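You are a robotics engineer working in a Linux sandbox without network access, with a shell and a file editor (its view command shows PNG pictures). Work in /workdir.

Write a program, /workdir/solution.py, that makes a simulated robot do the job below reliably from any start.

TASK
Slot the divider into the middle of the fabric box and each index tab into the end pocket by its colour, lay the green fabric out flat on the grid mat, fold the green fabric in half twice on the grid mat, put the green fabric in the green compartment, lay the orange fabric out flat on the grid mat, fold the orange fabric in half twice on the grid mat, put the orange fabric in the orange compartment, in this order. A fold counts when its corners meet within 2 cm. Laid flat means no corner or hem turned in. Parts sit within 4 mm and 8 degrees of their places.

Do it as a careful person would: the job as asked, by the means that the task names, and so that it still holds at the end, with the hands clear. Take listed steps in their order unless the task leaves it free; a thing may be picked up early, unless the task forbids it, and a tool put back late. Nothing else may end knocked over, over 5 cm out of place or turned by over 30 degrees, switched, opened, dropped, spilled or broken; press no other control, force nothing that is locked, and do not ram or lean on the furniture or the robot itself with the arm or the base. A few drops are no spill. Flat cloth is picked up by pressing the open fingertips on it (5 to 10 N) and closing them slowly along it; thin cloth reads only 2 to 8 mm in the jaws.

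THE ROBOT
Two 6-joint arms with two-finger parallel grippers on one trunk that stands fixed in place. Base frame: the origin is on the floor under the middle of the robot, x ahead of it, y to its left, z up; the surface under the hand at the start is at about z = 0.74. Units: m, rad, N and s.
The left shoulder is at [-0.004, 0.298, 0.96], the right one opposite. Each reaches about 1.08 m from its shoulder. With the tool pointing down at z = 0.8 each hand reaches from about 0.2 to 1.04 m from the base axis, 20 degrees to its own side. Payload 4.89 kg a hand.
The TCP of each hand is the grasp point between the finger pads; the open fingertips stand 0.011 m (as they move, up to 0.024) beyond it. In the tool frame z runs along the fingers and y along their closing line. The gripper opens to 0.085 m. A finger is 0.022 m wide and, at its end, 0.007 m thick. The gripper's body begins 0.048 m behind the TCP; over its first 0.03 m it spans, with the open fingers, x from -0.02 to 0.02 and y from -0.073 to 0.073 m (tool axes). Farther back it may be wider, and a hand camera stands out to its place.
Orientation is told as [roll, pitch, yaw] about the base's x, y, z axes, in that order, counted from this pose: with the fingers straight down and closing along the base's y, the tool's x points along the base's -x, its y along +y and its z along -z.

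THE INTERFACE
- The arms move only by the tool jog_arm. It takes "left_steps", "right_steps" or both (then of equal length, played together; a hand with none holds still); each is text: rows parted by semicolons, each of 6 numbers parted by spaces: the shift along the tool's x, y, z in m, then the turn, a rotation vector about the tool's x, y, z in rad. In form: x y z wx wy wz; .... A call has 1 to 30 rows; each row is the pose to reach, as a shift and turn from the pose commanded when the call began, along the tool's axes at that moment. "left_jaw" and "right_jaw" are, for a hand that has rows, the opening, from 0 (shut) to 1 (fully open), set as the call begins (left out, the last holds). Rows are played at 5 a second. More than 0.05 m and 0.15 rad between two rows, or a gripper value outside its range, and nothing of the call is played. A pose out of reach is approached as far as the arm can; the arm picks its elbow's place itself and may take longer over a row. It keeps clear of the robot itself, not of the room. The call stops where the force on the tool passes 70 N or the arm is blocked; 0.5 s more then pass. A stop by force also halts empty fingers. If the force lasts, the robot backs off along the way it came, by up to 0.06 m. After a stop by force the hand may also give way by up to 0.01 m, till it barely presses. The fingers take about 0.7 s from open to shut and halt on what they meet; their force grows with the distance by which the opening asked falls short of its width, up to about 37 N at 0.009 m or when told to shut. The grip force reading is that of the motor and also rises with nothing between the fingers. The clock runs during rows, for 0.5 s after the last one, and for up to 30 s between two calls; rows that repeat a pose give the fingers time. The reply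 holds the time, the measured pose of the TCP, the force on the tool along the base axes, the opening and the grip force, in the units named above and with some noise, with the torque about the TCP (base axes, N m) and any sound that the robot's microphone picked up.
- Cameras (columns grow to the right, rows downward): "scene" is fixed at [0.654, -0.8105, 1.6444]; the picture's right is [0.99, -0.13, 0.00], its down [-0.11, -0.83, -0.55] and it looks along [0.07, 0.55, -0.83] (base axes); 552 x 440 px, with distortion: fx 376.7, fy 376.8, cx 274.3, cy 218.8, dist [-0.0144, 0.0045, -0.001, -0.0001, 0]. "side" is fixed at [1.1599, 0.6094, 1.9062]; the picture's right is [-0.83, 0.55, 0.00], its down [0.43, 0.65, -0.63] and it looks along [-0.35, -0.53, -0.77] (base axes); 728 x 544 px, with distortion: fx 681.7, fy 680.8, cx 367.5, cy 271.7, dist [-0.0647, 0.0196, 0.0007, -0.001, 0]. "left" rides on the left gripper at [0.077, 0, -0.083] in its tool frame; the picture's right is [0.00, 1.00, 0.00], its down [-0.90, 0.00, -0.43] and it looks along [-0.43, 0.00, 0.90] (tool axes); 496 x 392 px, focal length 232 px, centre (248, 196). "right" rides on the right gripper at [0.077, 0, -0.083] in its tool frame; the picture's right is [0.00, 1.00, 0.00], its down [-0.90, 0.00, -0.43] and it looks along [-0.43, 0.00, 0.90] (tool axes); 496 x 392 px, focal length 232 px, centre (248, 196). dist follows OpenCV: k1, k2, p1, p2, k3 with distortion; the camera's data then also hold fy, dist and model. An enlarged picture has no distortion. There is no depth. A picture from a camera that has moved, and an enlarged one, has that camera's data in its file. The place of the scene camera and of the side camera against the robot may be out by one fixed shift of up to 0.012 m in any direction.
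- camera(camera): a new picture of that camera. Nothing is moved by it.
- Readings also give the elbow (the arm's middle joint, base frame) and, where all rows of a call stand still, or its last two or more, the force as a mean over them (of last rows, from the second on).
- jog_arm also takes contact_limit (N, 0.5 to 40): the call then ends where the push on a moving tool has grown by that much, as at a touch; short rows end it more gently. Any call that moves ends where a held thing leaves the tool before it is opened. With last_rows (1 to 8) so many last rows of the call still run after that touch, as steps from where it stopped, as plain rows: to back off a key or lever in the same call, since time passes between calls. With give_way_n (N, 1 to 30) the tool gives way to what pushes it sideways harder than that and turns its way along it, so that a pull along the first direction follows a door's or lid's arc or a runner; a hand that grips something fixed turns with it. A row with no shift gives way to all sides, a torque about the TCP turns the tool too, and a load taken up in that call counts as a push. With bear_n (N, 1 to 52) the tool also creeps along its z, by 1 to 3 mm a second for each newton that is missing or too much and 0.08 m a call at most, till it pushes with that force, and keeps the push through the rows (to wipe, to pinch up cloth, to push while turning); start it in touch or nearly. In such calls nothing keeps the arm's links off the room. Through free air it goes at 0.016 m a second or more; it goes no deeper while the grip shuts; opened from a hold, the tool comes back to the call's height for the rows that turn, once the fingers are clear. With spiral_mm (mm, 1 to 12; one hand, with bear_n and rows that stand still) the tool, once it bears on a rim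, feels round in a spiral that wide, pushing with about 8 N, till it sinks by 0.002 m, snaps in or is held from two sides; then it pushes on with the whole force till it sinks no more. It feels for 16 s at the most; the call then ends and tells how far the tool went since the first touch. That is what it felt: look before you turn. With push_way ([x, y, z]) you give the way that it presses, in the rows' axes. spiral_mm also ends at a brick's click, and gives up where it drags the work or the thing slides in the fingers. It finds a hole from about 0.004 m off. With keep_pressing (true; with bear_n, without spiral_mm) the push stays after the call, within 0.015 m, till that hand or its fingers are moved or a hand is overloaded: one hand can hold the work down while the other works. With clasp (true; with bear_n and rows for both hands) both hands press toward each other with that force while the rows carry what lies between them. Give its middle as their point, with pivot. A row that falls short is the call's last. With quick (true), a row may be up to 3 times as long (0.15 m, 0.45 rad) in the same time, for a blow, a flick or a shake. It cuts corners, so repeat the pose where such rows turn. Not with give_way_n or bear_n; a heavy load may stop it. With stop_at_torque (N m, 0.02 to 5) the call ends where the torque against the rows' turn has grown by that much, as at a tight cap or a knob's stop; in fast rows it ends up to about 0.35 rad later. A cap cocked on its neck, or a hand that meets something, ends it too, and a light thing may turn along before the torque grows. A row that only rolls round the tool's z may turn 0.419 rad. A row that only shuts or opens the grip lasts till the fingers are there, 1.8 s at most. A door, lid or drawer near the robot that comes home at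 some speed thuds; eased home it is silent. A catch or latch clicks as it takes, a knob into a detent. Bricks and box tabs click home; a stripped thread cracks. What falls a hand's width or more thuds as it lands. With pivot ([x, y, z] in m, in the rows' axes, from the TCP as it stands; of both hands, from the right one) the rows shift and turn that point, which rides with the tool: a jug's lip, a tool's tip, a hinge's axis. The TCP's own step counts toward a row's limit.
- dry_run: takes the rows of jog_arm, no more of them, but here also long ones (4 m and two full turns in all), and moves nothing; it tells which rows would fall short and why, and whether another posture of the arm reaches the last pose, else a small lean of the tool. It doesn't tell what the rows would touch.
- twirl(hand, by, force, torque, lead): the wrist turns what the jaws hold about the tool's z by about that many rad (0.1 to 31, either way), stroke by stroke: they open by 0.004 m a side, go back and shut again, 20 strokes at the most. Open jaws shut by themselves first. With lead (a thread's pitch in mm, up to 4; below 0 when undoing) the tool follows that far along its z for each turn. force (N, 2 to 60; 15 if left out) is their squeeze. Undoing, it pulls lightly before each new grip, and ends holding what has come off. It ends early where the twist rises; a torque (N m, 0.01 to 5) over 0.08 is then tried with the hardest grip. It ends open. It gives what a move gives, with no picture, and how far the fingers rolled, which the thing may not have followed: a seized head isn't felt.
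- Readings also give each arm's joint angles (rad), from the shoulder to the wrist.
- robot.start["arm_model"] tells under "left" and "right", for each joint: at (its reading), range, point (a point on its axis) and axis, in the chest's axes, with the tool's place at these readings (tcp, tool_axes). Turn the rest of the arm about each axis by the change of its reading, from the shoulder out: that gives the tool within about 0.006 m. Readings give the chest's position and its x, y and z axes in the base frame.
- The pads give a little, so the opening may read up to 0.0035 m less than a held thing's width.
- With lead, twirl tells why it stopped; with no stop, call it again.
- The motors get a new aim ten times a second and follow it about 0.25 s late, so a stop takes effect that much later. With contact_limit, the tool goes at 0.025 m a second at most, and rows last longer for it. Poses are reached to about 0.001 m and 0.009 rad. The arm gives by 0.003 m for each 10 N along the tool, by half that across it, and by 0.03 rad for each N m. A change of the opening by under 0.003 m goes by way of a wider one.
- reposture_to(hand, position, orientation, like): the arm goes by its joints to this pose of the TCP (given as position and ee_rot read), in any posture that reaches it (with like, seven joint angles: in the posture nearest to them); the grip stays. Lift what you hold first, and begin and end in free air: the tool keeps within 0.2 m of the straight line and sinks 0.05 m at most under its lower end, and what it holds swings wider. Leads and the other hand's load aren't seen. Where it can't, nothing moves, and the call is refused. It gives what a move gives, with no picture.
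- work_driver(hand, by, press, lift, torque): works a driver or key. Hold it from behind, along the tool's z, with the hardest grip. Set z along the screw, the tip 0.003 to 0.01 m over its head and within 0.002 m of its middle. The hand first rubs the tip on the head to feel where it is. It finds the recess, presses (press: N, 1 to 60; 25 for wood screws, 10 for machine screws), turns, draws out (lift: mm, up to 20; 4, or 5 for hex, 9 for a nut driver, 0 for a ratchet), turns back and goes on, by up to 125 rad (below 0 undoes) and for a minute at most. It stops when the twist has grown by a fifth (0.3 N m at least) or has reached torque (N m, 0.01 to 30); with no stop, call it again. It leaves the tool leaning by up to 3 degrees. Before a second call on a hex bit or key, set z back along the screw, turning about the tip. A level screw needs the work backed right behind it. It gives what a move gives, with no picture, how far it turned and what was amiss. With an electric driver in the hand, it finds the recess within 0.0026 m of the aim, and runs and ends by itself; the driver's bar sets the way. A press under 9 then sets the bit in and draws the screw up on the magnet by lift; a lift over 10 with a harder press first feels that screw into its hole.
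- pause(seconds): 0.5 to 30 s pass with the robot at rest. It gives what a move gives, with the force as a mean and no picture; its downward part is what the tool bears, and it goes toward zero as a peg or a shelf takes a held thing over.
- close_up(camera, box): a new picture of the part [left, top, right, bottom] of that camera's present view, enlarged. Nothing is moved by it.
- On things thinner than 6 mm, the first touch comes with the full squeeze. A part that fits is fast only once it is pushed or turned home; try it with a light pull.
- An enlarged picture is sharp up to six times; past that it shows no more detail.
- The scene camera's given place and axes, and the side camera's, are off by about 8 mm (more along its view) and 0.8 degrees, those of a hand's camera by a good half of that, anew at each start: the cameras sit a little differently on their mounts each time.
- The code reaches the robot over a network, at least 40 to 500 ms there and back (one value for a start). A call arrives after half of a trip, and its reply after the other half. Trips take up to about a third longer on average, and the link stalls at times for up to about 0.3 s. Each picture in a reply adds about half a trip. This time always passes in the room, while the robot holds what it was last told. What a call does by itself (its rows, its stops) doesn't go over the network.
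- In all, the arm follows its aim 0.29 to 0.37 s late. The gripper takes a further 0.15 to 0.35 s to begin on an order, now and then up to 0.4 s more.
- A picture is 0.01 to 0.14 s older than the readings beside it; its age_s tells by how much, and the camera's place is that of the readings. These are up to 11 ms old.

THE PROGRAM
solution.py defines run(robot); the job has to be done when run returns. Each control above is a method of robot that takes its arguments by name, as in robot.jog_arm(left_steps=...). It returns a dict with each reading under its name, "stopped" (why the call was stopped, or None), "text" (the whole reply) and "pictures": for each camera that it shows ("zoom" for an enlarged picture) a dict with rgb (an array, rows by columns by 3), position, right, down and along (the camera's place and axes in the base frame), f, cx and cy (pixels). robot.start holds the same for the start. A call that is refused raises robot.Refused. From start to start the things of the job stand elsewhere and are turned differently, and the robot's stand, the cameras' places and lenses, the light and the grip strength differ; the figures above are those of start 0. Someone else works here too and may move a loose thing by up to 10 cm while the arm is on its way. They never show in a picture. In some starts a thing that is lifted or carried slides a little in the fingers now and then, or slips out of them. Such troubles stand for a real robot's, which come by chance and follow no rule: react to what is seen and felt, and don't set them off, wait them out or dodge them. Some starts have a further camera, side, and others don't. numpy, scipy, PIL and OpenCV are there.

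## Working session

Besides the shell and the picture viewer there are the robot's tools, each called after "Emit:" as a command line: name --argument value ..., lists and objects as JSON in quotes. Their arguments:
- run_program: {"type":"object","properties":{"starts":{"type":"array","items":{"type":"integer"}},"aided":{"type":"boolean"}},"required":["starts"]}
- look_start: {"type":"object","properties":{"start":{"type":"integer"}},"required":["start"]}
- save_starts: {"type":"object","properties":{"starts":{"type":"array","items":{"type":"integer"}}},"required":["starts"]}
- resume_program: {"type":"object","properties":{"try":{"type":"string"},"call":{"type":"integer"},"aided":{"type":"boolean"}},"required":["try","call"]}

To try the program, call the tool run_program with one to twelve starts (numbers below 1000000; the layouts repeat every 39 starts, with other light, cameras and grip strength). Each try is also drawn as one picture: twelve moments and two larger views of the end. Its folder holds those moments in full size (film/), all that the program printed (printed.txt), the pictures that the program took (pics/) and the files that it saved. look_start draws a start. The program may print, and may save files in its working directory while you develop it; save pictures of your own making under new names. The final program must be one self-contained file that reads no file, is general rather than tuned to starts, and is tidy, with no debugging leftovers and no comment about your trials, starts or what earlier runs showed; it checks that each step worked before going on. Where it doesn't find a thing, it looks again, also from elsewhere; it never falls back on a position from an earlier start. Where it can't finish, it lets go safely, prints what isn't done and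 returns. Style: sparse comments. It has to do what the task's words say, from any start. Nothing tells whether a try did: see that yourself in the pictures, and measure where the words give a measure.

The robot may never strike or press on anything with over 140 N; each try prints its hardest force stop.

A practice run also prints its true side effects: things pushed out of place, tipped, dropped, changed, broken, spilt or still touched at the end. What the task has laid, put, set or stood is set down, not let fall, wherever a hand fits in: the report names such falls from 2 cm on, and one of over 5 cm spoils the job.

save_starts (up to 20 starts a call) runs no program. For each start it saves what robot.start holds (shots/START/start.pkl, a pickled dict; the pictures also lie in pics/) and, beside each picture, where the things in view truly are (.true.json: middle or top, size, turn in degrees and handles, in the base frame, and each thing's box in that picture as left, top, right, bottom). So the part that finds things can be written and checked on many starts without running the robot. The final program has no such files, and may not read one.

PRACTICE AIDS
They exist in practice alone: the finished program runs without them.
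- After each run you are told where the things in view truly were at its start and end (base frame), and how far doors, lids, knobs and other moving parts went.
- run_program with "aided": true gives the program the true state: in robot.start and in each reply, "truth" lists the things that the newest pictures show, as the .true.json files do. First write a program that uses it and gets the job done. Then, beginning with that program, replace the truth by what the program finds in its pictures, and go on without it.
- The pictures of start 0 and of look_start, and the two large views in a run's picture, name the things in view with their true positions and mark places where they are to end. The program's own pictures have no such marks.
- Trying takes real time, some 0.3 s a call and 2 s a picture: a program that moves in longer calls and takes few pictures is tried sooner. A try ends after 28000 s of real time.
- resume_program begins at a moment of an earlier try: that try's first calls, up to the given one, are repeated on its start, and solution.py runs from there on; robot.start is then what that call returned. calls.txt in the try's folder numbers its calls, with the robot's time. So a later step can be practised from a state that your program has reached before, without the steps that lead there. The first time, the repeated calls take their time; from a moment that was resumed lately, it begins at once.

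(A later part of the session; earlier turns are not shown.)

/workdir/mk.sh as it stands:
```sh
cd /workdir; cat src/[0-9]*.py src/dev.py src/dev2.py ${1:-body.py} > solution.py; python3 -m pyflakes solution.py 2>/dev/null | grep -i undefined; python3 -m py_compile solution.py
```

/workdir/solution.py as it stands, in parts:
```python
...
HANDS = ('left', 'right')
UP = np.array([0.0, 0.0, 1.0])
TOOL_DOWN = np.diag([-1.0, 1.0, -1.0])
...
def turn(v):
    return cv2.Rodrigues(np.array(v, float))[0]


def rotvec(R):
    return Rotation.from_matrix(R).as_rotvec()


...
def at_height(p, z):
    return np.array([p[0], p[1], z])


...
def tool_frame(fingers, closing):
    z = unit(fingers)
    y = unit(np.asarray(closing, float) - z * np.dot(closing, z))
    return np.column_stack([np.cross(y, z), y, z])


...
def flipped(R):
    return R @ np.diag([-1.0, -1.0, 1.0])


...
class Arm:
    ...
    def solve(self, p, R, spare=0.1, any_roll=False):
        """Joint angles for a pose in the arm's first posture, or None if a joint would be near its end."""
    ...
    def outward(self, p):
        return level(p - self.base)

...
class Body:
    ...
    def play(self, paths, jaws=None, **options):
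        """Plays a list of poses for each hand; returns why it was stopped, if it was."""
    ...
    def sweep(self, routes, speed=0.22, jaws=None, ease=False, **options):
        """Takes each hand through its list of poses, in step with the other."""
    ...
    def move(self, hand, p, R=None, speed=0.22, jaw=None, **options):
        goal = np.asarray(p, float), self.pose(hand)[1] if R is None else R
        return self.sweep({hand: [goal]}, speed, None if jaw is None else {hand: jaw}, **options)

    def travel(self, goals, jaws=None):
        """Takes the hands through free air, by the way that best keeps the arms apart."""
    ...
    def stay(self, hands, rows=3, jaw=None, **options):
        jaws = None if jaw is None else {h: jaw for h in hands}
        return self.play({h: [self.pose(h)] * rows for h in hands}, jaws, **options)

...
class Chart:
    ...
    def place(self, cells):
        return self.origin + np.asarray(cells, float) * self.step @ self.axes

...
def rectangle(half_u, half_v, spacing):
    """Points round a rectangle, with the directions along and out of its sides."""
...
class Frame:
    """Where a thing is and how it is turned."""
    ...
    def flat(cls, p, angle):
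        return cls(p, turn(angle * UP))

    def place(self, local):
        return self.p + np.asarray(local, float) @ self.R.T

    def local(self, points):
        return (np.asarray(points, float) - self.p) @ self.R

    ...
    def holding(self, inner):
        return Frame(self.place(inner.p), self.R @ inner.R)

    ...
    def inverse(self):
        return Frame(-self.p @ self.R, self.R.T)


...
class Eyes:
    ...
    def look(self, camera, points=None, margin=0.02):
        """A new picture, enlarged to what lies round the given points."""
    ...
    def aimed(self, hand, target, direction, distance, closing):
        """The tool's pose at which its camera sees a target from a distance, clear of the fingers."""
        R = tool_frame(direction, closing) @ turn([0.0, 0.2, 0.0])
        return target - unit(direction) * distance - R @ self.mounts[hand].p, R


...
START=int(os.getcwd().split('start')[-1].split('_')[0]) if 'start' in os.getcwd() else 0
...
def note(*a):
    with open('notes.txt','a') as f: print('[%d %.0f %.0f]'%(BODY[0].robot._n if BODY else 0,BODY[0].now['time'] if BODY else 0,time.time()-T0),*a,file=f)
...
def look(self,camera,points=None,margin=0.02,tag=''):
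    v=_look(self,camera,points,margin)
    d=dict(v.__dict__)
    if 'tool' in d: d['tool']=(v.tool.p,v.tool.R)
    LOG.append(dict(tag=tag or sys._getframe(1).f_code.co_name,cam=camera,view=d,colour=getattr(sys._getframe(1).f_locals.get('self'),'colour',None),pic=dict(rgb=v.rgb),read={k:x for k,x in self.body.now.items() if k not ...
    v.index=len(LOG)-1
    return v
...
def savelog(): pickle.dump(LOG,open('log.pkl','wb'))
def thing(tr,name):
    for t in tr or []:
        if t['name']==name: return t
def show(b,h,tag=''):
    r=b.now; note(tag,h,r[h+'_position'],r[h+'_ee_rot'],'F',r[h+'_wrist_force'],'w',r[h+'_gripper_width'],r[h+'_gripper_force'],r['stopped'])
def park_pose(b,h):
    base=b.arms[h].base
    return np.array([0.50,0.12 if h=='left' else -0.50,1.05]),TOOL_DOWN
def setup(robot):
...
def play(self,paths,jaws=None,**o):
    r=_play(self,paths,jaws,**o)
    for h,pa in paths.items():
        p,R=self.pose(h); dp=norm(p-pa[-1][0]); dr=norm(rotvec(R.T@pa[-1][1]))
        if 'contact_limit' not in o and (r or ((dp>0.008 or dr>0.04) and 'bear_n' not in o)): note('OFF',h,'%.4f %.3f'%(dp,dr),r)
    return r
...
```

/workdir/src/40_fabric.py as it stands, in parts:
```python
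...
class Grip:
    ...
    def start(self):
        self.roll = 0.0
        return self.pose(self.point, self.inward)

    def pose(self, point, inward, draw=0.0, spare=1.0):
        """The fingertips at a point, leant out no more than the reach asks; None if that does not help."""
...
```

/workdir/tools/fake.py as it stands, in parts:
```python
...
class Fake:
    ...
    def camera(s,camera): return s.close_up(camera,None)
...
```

View /workdir/view/a.png

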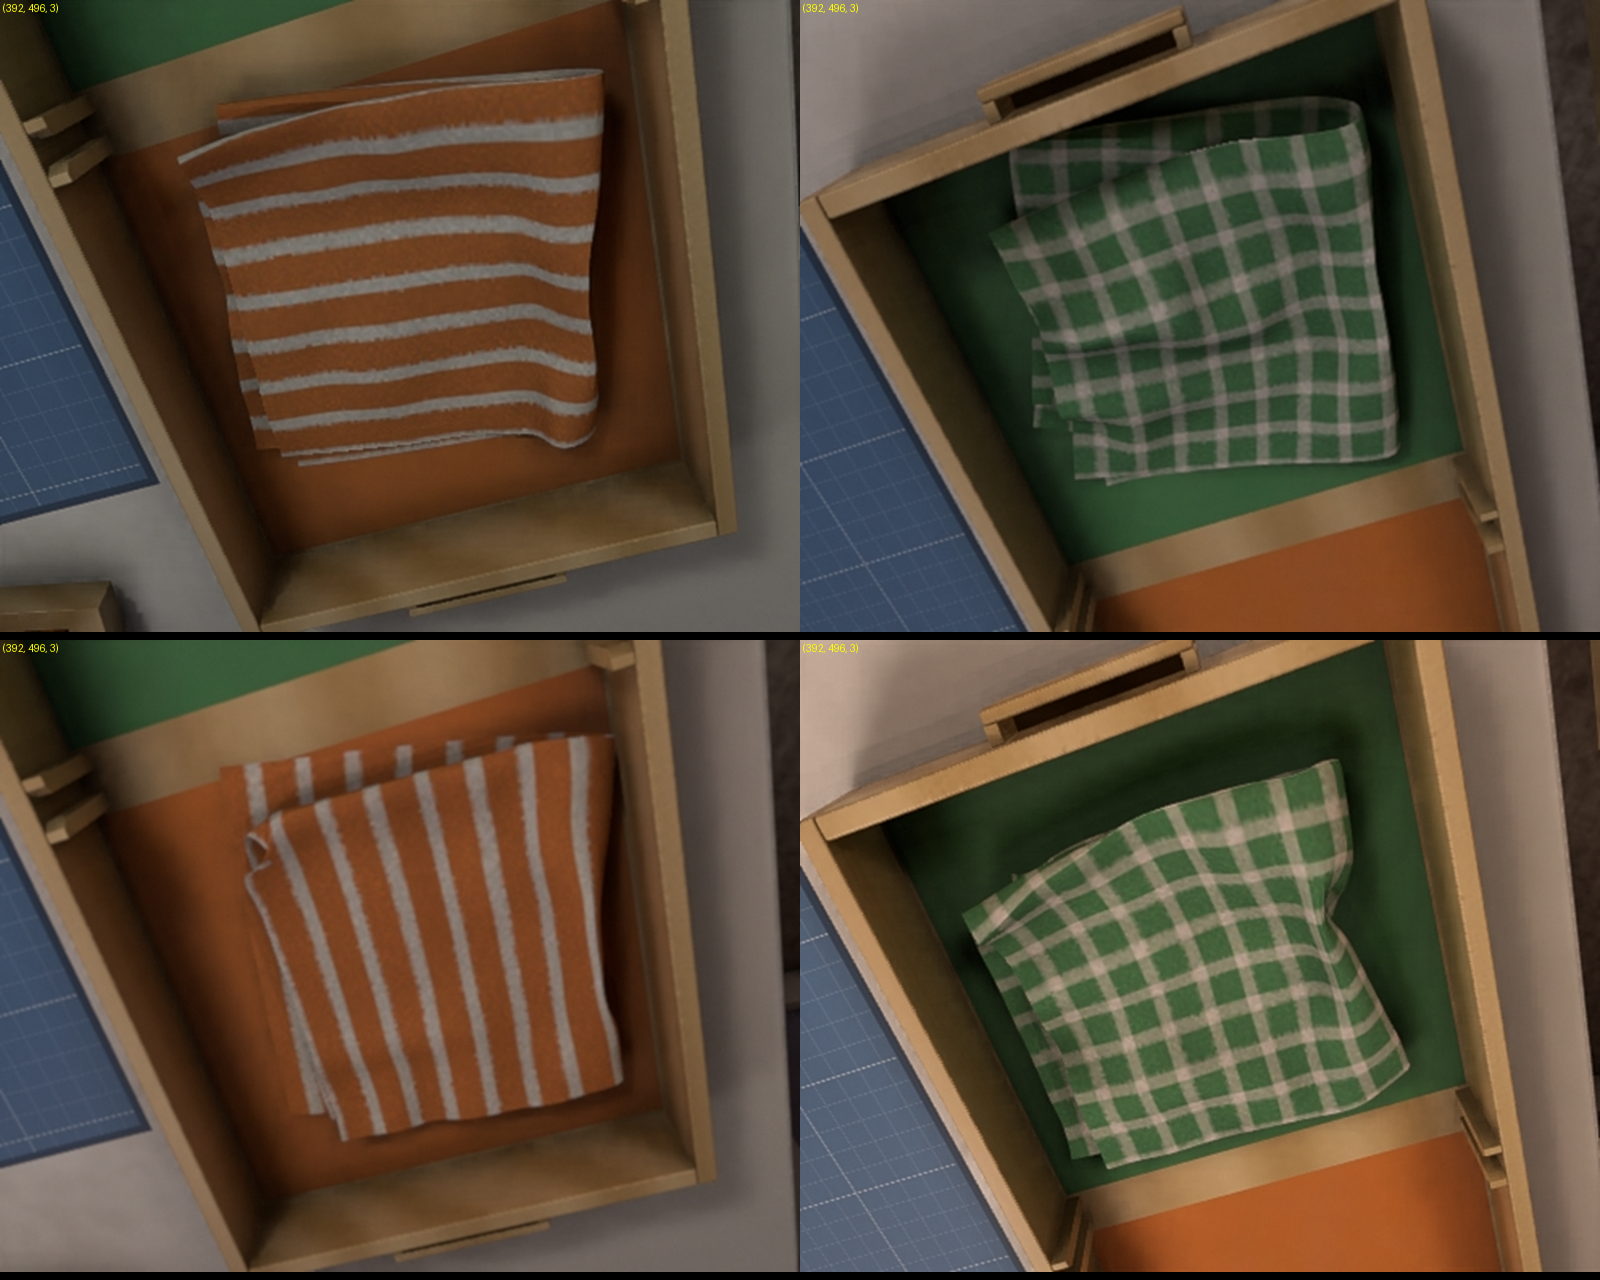

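```bash
cd /workdir; cp body.py body_cloth19.py; cp src/40_fabric.py old_fabric19.py; cp src/30_cloth.py old_cloth19.py
cat > body.py <<'E'
PARTS={'divider':(0.06,0.066,0.0,0.05),'green index tab':(0.05,0.056,-0.177,0.05),'orange index tab':(0.05,0.056,0.177,0.05)}
def edge_grip(top,lean,depth=0.018,tip=0.0205):
    R=turn([lean,0,0])@tool_frame(-UP,[-1,0,0]); k=0.006*min(lean/0.35,1)
    return Frame([0,k*np.cos(lean)-tip*np.sin(lean),top-depth+0.011*np.sin(lean)+tip*np.cos(lean)],R)
def facing(f,arm):
    return f if f.R[:,1]@arm.outward(f.p)>0 else Frame(f.p,flipped(f.R))
def chain(robot):
    b,e,mat=setup(robot); arm=b.arms['right']; T={t['name']:t for t in robot.start['truth']}
    def learn():
        for t in b.now.get('truth') or []: T[t['name']]=t
    def shot(cam,pts,m,tag):
        v=e.look(cam,pts,m,tag=tag); return v
    def fresh(cam='scene'):
        r=robot.camera(camera=cam)
        for t in r['truth']: T[t['name']]=t
        return r['truth']
    fresh(); box=Frame.flat([.805,.055,.74],np.radians(-9))
    rim=box.place(rectangle(.185,.09,.03)[0]+[0,0,.03])
    def view(h,target,tilt,az,dist,pts,m,tag):
        out=turn(UP*np.radians(az))@b.arms[h].outward(target)
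        p,R=e.aimed(h,target,-UP*np.cos(np.radians(tilt))+out*np.sin(np.radians(tilt)),dist,np.cross(UP,out))
        if b.arms[h].solve(p,R) is None: note('unreachable',tag); return
        b.travel({h:(p,R),HANDS[h=='left']:park_pose(b,HANDS[h=='left'])})
        shot(h,pts,m,tag)
    view('right',mat.place([.15,-.1,0]),35,0,.5,None,0,'wide')
    d=np.array(T['divider']['centre'])
    for az,tilt in((35,45),(-35,45),(0,15)):
        view('right',d-[.02,0,.01],tilt,az,.28,[d-[.02,0,.01]],.11,'rack')
    if START%4==0:
        for tilt,az in((10,0),(40,0),(40,50),(40,-50)):
            view('left',box.p,tilt,az,.3,rim,.01,'box')
            for u,v in((-.177,0),(.177,0),(0,.08),(0,-.08)): shot('left',[box.place([u,v,.03])],.045,'detail')
    else: view('left',box.p,10,0,.33,rim,.01,'box')
    b.travel({'left':(np.array([.45,.3,1.05]),TOOL_DOWN)})
    for name,(width,top,u,mouth) in PARTS.items():
        fresh(); t=T[name]; note(name,t['centre'],t['yaw'],t['tilt'])
        part=facing(Frame.flat(at_height(t['centre'],t['foot_top_z'][0]),np.radians(t['yaw'])),arm)
        goal=facing(Frame.flat(box.place([u,0,.006]),np.radians(81)),arm)
        for lean in np.radians(np.arange(0,51,5)):
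            g=edge_grip(top,lean); A,B=part.holding(g),goal.holding(g)
            if all(arm.solve(F.p+z*UP+0.008*arm.outward(F.p),F.R) is not None for F,z in((A,.025),(B,.052))): break
        else: note('out of reach'); continue
        note('lean',np.degrees(lean))
        pre=A.p-.05*A.R[:,2]+.03*UP
        b.travel({'right':(pre+.05*UP-.03*arm.outward(pre),A.R)},{'right':width+.022})
        b.move('right',pre); shot('right',part.place([[x,0,z] for x in(-.085,.085) for z in(0,top)]) if u==0 else part.place([[x,0,z] for x in(-.025,.025) for z in(0,top)]),.015,'pre')
        b.move('right',A.p,A.R,speed=.1); show(b,'right','at'); note('err',A.local(b.pose('right')[0]),rotvec(A.R.T@b.pose('right')[1]))
        b.stay(['right'],5,0.0); show(b,'right','closed')
        b.move('right',A.p+.025*UP,speed=.06); show(b,'right','lifted')
        high=A.p+.09*UP-.05*arm.outward(A.p); over=B.p+.09*UP-.04*arm.outward(B.p)
        s=b.sweep({'right':[(high,A.R),(over,B.R),(B.p+.054*UP,B.R)]},.18); show(b,'right','hover'); note('err',B.local(b.pose('right')[0]-.054*UP),rotvec(B.R.T@b.pose('right')[1]))
        held=Frame(*b.pose('right')).holding(g.inverse())
        shot('right',None,0,'hover'); shot('right',held.place([[x,0,z] for x in(-.025,.025) for z in(-.02,top)]),.015,'held')
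        shot('side' if 'side' in e.fixed else 'scene',[held.p+.04*UP],.15,'outside')
        tr=thing(fresh('right'),name); note('held truth',tr and (tr['centre'],tr['yaw'],tr['tilt']),'expected',held.place([0,0,top/2]))
        if b.width('right')<0.03: note('LOST'); b.move('right',b.pose('right')[0]+.05*UP); continue
        p,R=b.pose('right'); drop=.054-(.008 if u else -.001)
        s=b.play({'right':[(B.p+(.054-z)*UP,B.R) for z in np.r_[np.arange(.002,.024,.002),np.arange(.024,drop,.004),drop]]},contact_limit=5)
        show(b,'right','down'); note('height',(b.pose('right')[0]-B.p)[2])
        if (b.pose('right')[0]-B.p)[2]>.02:
            shot('right',None,0,'stuck'); p,R=b.pose('right')
            b.move('right',p+.003*UP,R)
            s=b.play({'right':[b.pose('right')]*3},bear_n=6,spiral_mm=5,push_way=[float(x) for x in R.T@-UP]); note('spiral',b.now['text'][:300].replace('\n',' '))
            note('height',goal.local(b.pose('right')[0])-g.p); p,R=b.pose('right')
            b.play({'right':[(at_height(p,z),R) for z in np.arange(p[2]-.002,B.p[2]+.054-drop,-.003)] or [(p,R)]},contact_limit=8); show(b,'right','down'); note('height',(b.pose('right')[0]-B.p)[2])
        shot('side' if 'side' in e.fixed else 'scene',[goal.p+.06*UP],.15,'outside')
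        b.stay(['right'],4,width+.018)
        p,R=b.pose('right'); b.move('right',p-.05*R[:,2]+.03*UP,speed=.12)
        shot('right',None,0,'after'); shot('right',goal.place([[x,0,z] for x in(-.03,.03) for z in(.02,top)]),.015,'seated')
        tr=fresh('right'); t=thing(tr,name); note('end',t and (box.local(t['centre']),t['yaw'],t['tilt']),(thing(tr,'fabric box') or {}).get('centre'))
        b.move('right',b.pose('right')[0]+.06*UP-.04*arm.outward(p))
    view('left',box.p,10,0,.33,rim,.01,'box')
    view('right',d-[.02,0,.02],20,0,.25,[d-[.02,0,.02]],.1,'empty')
    note('DONE')
def run(robot):
    try: chain(robot)
    except Exception: note(traceback.format_exc())
    savelog()
E
sh mk.sh; python3 -c "import ast;ast.parse(open('solution.py').read())"; cat tools/fake.py | head -70
```

```text
"""Kinematics-only stand-in, to catch plain coding errors before a real try."""
from lib import *
class Fake:
    class Refused(Exception): pass
    def __init__(s,n=0):
        s.start=start(n); s.r=dict(s.start); s._n=0; s.b=Body(s); s.mount=Eyes(s.b).mounts; s.scenes=[]; s.k=0; s.minroom=1
    def jog_arm(s,**k):
        s._n+=1; s.r=dict(s.r); n=0; s.b.now=s.r; allp={h:[s.b.pose(h)] for h in HANDS}
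        for h in HANDS:
            if h+'_steps' not in k: continue
            rows=np.array([r.split() for r in k[h+'_steps'].split(';')],float); n=len(rows); assert n<=30
            s.b.now=s.r; p,R=s.b.pose(h); last=(p,R); lq=s.b.joints(h)
            for r in rows:
                P,Q=p+R@r[:3],R@turn(r[3:]); m=3 if k.get('quick') else 1
                assert norm(P-last[0])<=.05*m and norm(rotvec(last[1].T@Q))<=.15*m,(h,'step',norm(P-last[0]),norm(rotvec(last[1].T@Q)))
                q=s.b.arms[h].solve(P,Q,spare=0.0)
                if q is None: print('  UNREACHABLE',s._n,h,P)
                else:
                    if np.abs(q-lq)[:5].max()>.8: print('  JUMP',s._n,h,lq,q)
                    lq=q; pts=s.b.arms[h].forward(q)[2]
                    if pts[3:,2].min()<.87: print('  LOW WRIST',s._n,h,pts[3:].round(2).tolist())
                last=(P,Q); allp[h].append(last)
            s.r[h+'_position']=[round(float(x),5) for x in P]; s.r[h+'_ee_rot']=[round(float(x),5) for x in Rotation.from_matrix(Q@TOOL_DOWN).as_euler('xyz')]; s.r[h+'_joint angles']=list(np.insert(lq,2,0))
            if h+'_jaw' in k:
                if k[h+'_jaw']>0 and s.r[h+'_gripper_width']<.003: s.pending=True
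                s.r[h+'_gripper_width']=max(k[h+'_jaw']*.085,.002)
        rm=[s.b.room({h:allp[h][min(i,len(allp[h])-1)] for h in HANDS}) for i in range(0,n+1,2)]; rm=[x for x in rm if x>-1]
        if rm and min(rm)<0.015: print('  ROOM',s._n,round(min(rm),3))
        if getattr(s,'pending',0): s.k+=1; s.pending=False
        s.r['time']+=n/5+.8; return s.r
    def pause(s,seconds): s._n+=1; s.r['time']+=seconds+.5; return s.r
    def camera(s,camera): return s.close_up(camera,None)
    def close_up(s,camera,box):
        s._n+=1; pic=dict(s.start['pictures'][camera]); s.b.now=s.r
        if camera in HANDS:
            F=Frame(*s.b.pose(camera)).holding(s.mount[camera]); pic.update(position=F.p,right=F.R[:,0],down=F.R[:,1],along=F.R[:,2])
        v=View(pic); px=np.stack(np.meshgrid(np.arange(v.size[0]),np.arange(v.size[1])),-1); M=Frame.flat([.725,-.226,.74],np.radians(-9))
        l=M.local(v.on_plane(px,.74)); im=np.full(pic['rgb'].shape,150,np.uint8)
        im[(np.abs(l[...,0])<.16)&(np.abs(l[...,1])<.175)]=(70,105,150)
        if s.scenes and s._n>6:
            u,w,a,hu,hv,cut=s.scenes[min(s.k+(camera=='left' and s.r['right_gripper_width']<.003),len(s.scenes)-1)]; c=Frame.flat([u,w,0],a).local(l)
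            m=(np.abs(c[...,0])<hu)&(np.abs(c[...,1])<hv)&(c[...,0]+c[...,1]>-cut)
            im[m]=(70,120,70) if s.green else (170,95,55); im[m&((c[...,0]+hu)%.018>.009)&((c[...,0]+hu)%.018<.014)&(c[...,0]<hu-.008)]=150
        pic['rgb']=cv2.GaussianBlur(im,(0,0),.6); return dict(pictures={camera:pic})
```

Emit:
run_program --starts '[0,1,2,3,4,5,8,11]' --aided true

```text
start 0: the program ran to its end; ended at 204 s after 124 calls; force stops 0; side effects: none; picture: runs/020_start0/film.png
truly, at the start (base frame, m): divider middle [0.939, -0.334, 0.779], turned -118.0 degrees; green index tab middle [0.877, -0.357, 0.774], turned -118.0 degrees; orange index tab middle [0.924, -0.269, 0.774], turned -118.0 degrees; green fabric middle [0.62, -0.487, 0.755]; grid mat top [0.725, -0.226, 0.74], turned -99.0 degrees; green compartment top [0.719, 0.069, 0.746], turned -99.0 degrees; orange fabric middle [0.807, -0.548, 0.756]; orange compartment top [0.891, 0.042, 0.746], turned -99.0 degrees; fabric box middle [0.805, 0.055, 0.765], turned -99.0 degrees
truly, at the end (base frame, m): divider middle [0.94, -0.334, 0.779], turned -118.0 degrees; green index tab middle [0.63, 0.084, 0.79], turned -99.0 degrees; orange index tab middle [0.979, 0.026, 0.79], turned -99.0 degrees; green fabric middle [0.62, -0.487, 0.755]; grid mat top [0.725, -0.226, 0.74], turned -99.0 degrees; green compartment top [0.719, 0.069, 0.746], turned -99.0 degrees; orange fabric middle [0.807, -0.548, 0.756]; orange compartment top [0.891, 0.041, 0.746], turned -99.0 degrees; divider block middle [0.92, -0.324, 0.75], turned -118.0 degrees; hat bobble middle [0.576, 0.332, 0.749], turned -99.0 degrees; doll bodice middle [0.655, 0.319, 0.758], turned -119.0 degrees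; doll hat middle [0.743, 0.3, 0.748], turned -99.0 degrees; fabric box middle [0.805, 0.055, 0.765], turned -99.0 degrees; doll shoe middle [0.596, 0.419, 0.747], turned -129.0 degrees; striped doll stocking middle [0.677, 0.397, 0.758], turned -99.0 degrees

start 1: the program ran to its end; ended at 135 s after 100 calls; force stops 0; side effects: none; picture: runs/020_start1/film.png
truly, at the start (base frame, m): divider middle [0.97, -0.267, 0.779], turned -123.0 degrees; green index tab middle [0.906, -0.285, 0.774], turned -123.0 degrees; orange index tab middle [0.96, -0.201, 0.774], turned -123.0 degrees; green fabric middle [0.62, -0.487, 0.755]; grid mat top [0.725, -0.226, 0.74], turned -99.0 degrees; green compartment top [0.719, 0.069, 0.746], turned -99.0 degrees; orange fabric middle [0.807, -0.548, 0.756]; orange compartment top [0.891, 0.042, 0.746], turned -99.0 degrees; fabric box middle [0.805, 0.055, 0.765], turned -99.0 degrees; doll bodice middle [0.655, 0.319, 0.758], turned -119.0 degrees; hat bobble middle [0.576, 0.332, 0.749], turned -99.0 degrees; doll hat middle [0.743, 0.3, 0.748], turned -99.0 degrees
truly, at the end (base frame, m): divider middle [0.97, -0.267, 0.779], turned -123.0 degrees; green index tab middle [0.631, 0.082, 0.79], turned -99.0 degrees; orange index tab middle [0.98, 0.029, 0.79], turned -99.0 degrees; green fabric middle [0.62, -0.487, 0.755]; grid mat top [0.725, -0.226, 0.74], turned -99.0 degrees; green compartment top [0.719, 0.069, 0.746], turned -99.0 degrees; orange fabric middle [0.807, -0.548, 0.756]; orange compartment top [0.891, 0.042, 0.746], turned -99.0 degrees; divider block middle [0.951, -0.255, 0.75], turned -123.0 degrees; hat bobble middle [0.576, 0.332, 0.749], turned -99.0 degrees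; doll bodice middle [0.655, 0.319, 0.758], turned -119.0 degrees; fabric box middle [0.805, 0.055, 0.765], turned -99.0 degrees; doll hat middle [0.743, 0.3, 0.748], turned -99.0 degrees; doll shoe middle [0.596, 0.419, 0.747], turned -129.0 degrees; striped doll stocking middle [0.677, 0.397, 0.758], turned -99.0 degrees

start 2: the program ran to its end; ended at 121 s after 90 calls; force stops 0; side effects: none; picture: runs/020_start2/film.png
truly, at the start (base frame, m): divider middle [1.008, -0.23, 0.779], turned -125.0 degrees; green index tab middle [0.943, -0.245, 0.774], turned -125.0 degrees; orange index tab middle [1.001, -0.164, 0.774], turned -125.0 degrees; green fabric middle [0.621, -0.487, 0.755]; grid mat top [0.725, -0.226, 0.74], turned -99.0 degrees; green compartment top [0.719, 0.069, 0.746], turned -99.0 degrees; orange fabric middle [0.807, -0.548, 0.756]; orange compartment top [0.891, 0.042, 0.746], turned -99.0 degrees; fabric box middle [0.805, 0.055, 0.765], turned -99.0 degrees; yellow doll t-shirt middle [0.694, -0.855, 0.761]; doll bodice middle [0.655, 0.319, 0.758], turned -119.0 degrees
truly, at the end (base frame, m): divider middle [1.009, -0.229, 0.779], turned -125.0 degrees; green index tab middle [0.63, 0.082, 0.79], turned -99.0 degrees; orange index tab middle [0.98, 0.027, 0.79], turned -99.0 degrees; green fabric middle [0.621, -0.487, 0.755]; grid mat top [0.725, -0.226, 0.74], turned -99.0 degrees; green compartment top [0.719, 0.069, 0.746], turned -99.0 degrees; orange fabric middle [0.807, -0.548, 0.756]; orange compartment top [0.891, 0.042, 0.746], turned -99.0 degrees; fabric box middle [0.805, 0.055, 0.765], turned -99.0 degrees; doll hat middle [0.743, 0.3, 0.748], turned -99.0 degrees; divider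 block middle [0.991, -0.217, 0.75], turned -125.0 degrees; doll bodice middle [0.655, 0.319, 0.758], turned -119.0 degrees; doll flounce middle [0.761, 0.383, 0.747], turned -99.0 degrees; striped doll stocking middle [0.677, 0.397, 0.758], turned -99.0 degrees; hat bobble middle [0.576, 0.332, 0.749], turned -99.0 degrees; doll arm middle [0.858, 0.45, 0.78], turned -99.0 degrees

start 3: the program ran to its end; ended at 145 s after 98 calls; force stops 0; side effects: none; picture: runs/020_start3/film.png
truly, at the start (base frame, m): divider middle [1.013, -0.217, 0.779], turned -123.0 degrees; green index tab middle [0.949, -0.235, 0.774], turned -123.0 degrees; orange index tab middle [1.003, -0.151, 0.774], turned -123.0 degrees; green fabric middle [0.621, -0.487, 0.755]; grid mat top [0.725, -0.226, 0.74], turned -99.0 degrees; green compartment top [0.719, 0.069, 0.746], turned -99.0 degrees; orange fabric middle [0.807, -0.548, 0.756]; orange compartment top [0.891, 0.042, 0.746], turned -99.0 degrees; fabric box middle [0.805, 0.055, 0.765], turned -99.0 degrees; doll bodice middle [0.655, 0.319, 0.758], turned -119.0 degrees; doll hat middle [0.743, 0.3, 0.748], turned -99.0 degrees; hat bobble middle [0.576, 0.332, 0.749], turned -99.0 degrees; striped doll stocking middle [0.677, 0.397, 0.758], turned -99.0 degrees; doll flounce middle [0.761, 0.383, 0.747], turned -99.0 degrees; doll shoe middle [0.596, 0.419, 0.747], turned -129.0 degrees
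truly, at the end (base frame, m): divider middle [1.014, -0.215, 0.779], turned -123.0 degrees; green index tab middle [0.632, 0.085, 0.79], turned -99.0 degrees; orange index tab middle [0.965, 0.026, 0.774], turned -99.0 degrees; green fabric middle [0.621, -0.487, 0.755]; grid mat top [0.725, -0.226, 0.74], turned -99.0 degrees; green compartment top [0.72, 0.07, 0.746], turned -99.0 degrees; orange fabric middle [0.807, -0.548, 0.756]; orange compartment top [0.892, 0.042, 0.746], turned -99.0 degrees; fabric box middle [0.806, 0.056, 0.765], turned -99.0 degrees; doll hat middle [0.743, 0.3, 0.748], turned -99.0 degrees; divider block middle [0.995, -0.205, 0.75], turned -123.0 degrees; doll bodice middle [0.655, 0.319, 0.758], turned -119.0 degrees; doll flounce middle [0.761, 0.383, 0.747], turned -99.0 degrees; striped doll stocking middle [0.677, 0.397, 0.758], turned -99.0 degrees; hat bobble middle [0.576, 0.332, 0.749], turned -99.0 degrees; doll arm middle [0.858, 0.45, 0.78], turned -99.0 degrees

start 4: the program ran to its end; ended at 189 s after 113 calls; force stops 0; side effects: none; picture: runs/020_start4/film.png
truly, at the start (base frame, m): divider middle [0.938, -0.302, 0.779], turned -98.0 degrees; green index tab middle [0.887, -0.345, 0.774], turned -98.0 degrees; orange index tab middle [0.901, -0.246, 0.774], turned -98.0 degrees; green fabric middle [0.621, -0.487, 0.755]; grid mat top [0.725, -0.226, 0.74], turned -99.0 degrees; green compartment top [0.719, 0.069, 0.746], turned -99.0 degrees; orange fabric middle [0.807, -0.548, 0.756]; orange compartment top [0.891, 0.042, 0.746], turned -99.0 degrees; fabric box middle [0.805, 0.055, 0.765], turned -99.0 degrees; doll bodice middle [0.655, 0.319, 0.758], turned -119.0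 degrees; hat bobble middle [0.576, 0.332, 0.749], turned -99.0 degrees; doll hat middle [0.743, 0.3, 0.748], turned -99.0 degrees
truly, at the end (base frame, m): divider middle [0.938, -0.302, 0.779], turned -98.0 degrees; green index tab middle [0.73, -0.165, 0.768], turned -98.0 degrees; orange index tab middle [0.98, 0.029, 0.79], turned -99.0 degrees; green fabric middle [0.621, -0.487, 0.755]; grid mat top [0.725, -0.226, 0.74], turned -99.0 degrees; green compartment top [0.719, 0.069, 0.746], turned -99.0 degrees; orange fabric middle [0.807, -0.548, 0.756]; orange compartment top [0.891, 0.042, 0.746], turned -99.0 degrees; divider block middle [0.917, -0.299, 0.75], turned -98.0 degrees; hat bobble middle [0.576, 0.332, 0.749], turned -99.0 degrees; doll bodice middle [0.655, 0.319, 0.758], turned -119.0 degrees; fabric box middle [0.805, 0.056, 0.765], turned -99.0 degrees; doll hat middle [0.743, 0.3, 0.748], turned -99.0 degrees; doll shoe middle [0.596, 0.419, 0.747], turned -129.0 degrees; striped doll stocking middle [0.677, 0.397, 0.758], turned -99.0 degrees

start 5: the program ran to its end; ended at 145 s after 100 calls; force stops 0; side effects: none; picture: runs/020_start5/film.png
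truly, at the start (base frame, m): divider middle [0.961, -0.268, 0.779], turned -131.0 degrees; green index tab middle [0.895, -0.277, 0.774], turned -131.0 degrees; orange index tab middle [0.961, -0.201, 0.774], turned -131.0 degrees; green fabric middle [0.621, -0.487, 0.755]; grid mat top [0.725, -0.226, 0.74], turned -99.0 degrees; green compartment top [0.719, 0.069, 0.746], turned -99.0 degrees; orange fabric middle [0.807, -0.548, 0.756]; orange compartment top [0.891, 0.042, 0.746], turned -99.0 degrees; fabric box middle [0.805, 0.055, 0.765], turned -99.0 degrees
truly, at the end (base frame, m): divider middle [0.961, -0.268, 0.779], turned -131.0 degrees; green index tab middle [0.63, 0.082, 0.79], turned -99.0 degrees; orange index tab middle [0.98, 0.027, 0.79], turned -99.0 degrees; green fabric middle [0.621, -0.487, 0.755]; grid mat top [0.725, -0.226, 0.74], turned -99.0 degrees; green compartment top [0.719, 0.069, 0.746], turned -99.0 degrees; orange fabric middle [0.807, -0.548, 0.756]; orange compartment top [0.891, 0.041, 0.746], turned -99.0 degrees; divider block middle [0.944, -0.253, 0.75], turned -131.0 degrees; hat bobble middle [0.576, 0.332, 0.749], turned -99.0 degrees; doll bodice middle [0.655, 0.319, 0.758], turned -119.0 degrees; fabric box middle [0.805, 0.055, 0.765], turned -99.0 degrees; doll hat middle [0.743, 0.3, 0.748], turned -99.0 degrees; doll shoe middle [0.596, 0.419, 0.747], turned -129.0 degrees; striped doll stocking middle [0.677, 0.397, 0.758], turned -99.0 degrees

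start 8: the program ran to its end; ended at 170 s after 122 calls; force stops 0; side effects: none; picture: runs/020_start8/film.png
truly, at the start (base frame, m): divider middle [0.99, -0.238, 0.779], turned -91.0 degrees; green index tab middle [0.946, -0.287, 0.774], turned -91.0 degrees; orange index tab middle [0.947, -0.187, 0.774], turned -91.0 degrees; green fabric middle [0.621, -0.487, 0.755]; grid mat top [0.725, -0.226, 0.74], turned -99.0 degrees; green compartment top [0.719, 0.069, 0.746], turned -99.0 degrees; orange fabric middle [0.807, -0.548, 0.756]; orange compartment top [0.891, 0.042, 0.746], turned -99.0 degrees; fabric box middle [0.805, 0.055, 0.765], turned -99.0 degrees; doll bodice middle [0.655, 0.319, 0.758], turned -119.0 degrees; doll hat middle [0.743, 0.3, 0.748], turned -99.0 degrees; hat bobble middle [0.576, 0.332, 0.749], turned -99.0 degrees; striped doll stocking middle [0.677, 0.397, 0.758], turned -99.0 degrees
truly, at the end (base frame, m): divider middle [0.99, -0.237, 0.779], turned -90.0 degrees; green index tab middle [0.677, 0.098, 0.748], turned -104.0 degrees; orange index tab middle [0.98, 0.027, 0.79], turned -99.0 degrees; green fabric middle [0.621, -0.487, 0.755]; grid mat top [0.725, -0.226, 0.74], turned -99.0 degrees; green compartment top [0.719, 0.069, 0.746], turned -99.0 degrees; orange fabric middle [0.807, -0.548, 0.756]; orange compartment top [0.891, 0.042, 0.746], turned -99.0 degrees; divider block middle [0.968, -0.238, 0.75], turned -90.0 degrees; fabric box middle [0.805, 0.055, 0.765], turned -99.0 degrees; hat bobble middle [0.576, 0.332, 0.749], turned -99.0 degrees; doll bodice middle [0.655, 0.319, 0.758], turned -119.0 degrees; doll hat middle [0.743, 0.3, 0.748], turned -99.0 degrees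; doll shoe middle [0.596, 0.419, 0.747], turned -129.0 degrees; striped doll stocking middle [0.677, 0.397, 0.758], turned -99.0 degrees

start 11: the program ran to its end; ended at 136 s after 96 calls; force stops 0; side effects: none; picture: runs/020_start11/film.png
truly, at the start (base frame, m): divider middle [0.984, -0.234, 0.779], turned -124.0 degrees; green index tab middle [0.92, -0.252, 0.774], turned -124.0 degrees; orange index tab middle [0.976, -0.168, 0.774], turned -124.0 degrees; green fabric middle [0.62, -0.487, 0.755]; grid mat top [0.725, -0.226, 0.74], turned -99.0 degrees; green compartment top [0.719, 0.069, 0.746], turned -99.0 degrees; orange fabric middle [0.807, -0.548, 0.756]; orange compartment top [0.891, 0.042, 0.746], turned -99.0 degrees; fabric box middle [0.805, 0.055, 0.765], turned -99.0 degrees; doll bodice middle [0.655, 0.319, 0.758], turned -119.0 degrees; hat bobble middle [0.576, 0.332, 0.749], turned -99.0 degrees; doll hat middle [0.743, 0.3, 0.748], turned -99.0 degrees
truly, at the end (base frame, m): divider middle [0.984, -0.234, 0.779], turned -124.0 degrees; green index tab middle [0.631, 0.084, 0.79], turned -99.0 degrees; orange index tab middle [0.98, 0.027, 0.79], turned -99.0 degrees; green fabric middle [0.62, -0.487, 0.755]; grid mat top [0.725, -0.226, 0.74], turned -99.0 degrees; green compartment top [0.719, 0.069, 0.746], turned -99.0 degrees; orange fabric middle [0.807, -0.548, 0.756]; orange compartment top [0.891, 0.042, 0.746], turned -99.0 degrees; divider block middle [0.966, -0.222, 0.75], turned -124.0 degrees; fabric box middle [0.805, 0.055, 0.765], turned -99.0 degrees; hat bobble middle [0.576, 0.332, 0.749], turned -99.0 degrees; doll bodice middle [0.655, 0.319, 0.758], turned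 -119.0 degrees; doll hat middle [0.743, 0.3, 0.748], turned -99.0 degrees; doll shoe middle [0.596, 0.419, 0.747], turned -129.0 degrees; striped doll stocking middle [0.677, 0.397, 0.758], turned -99.0 degrees
```

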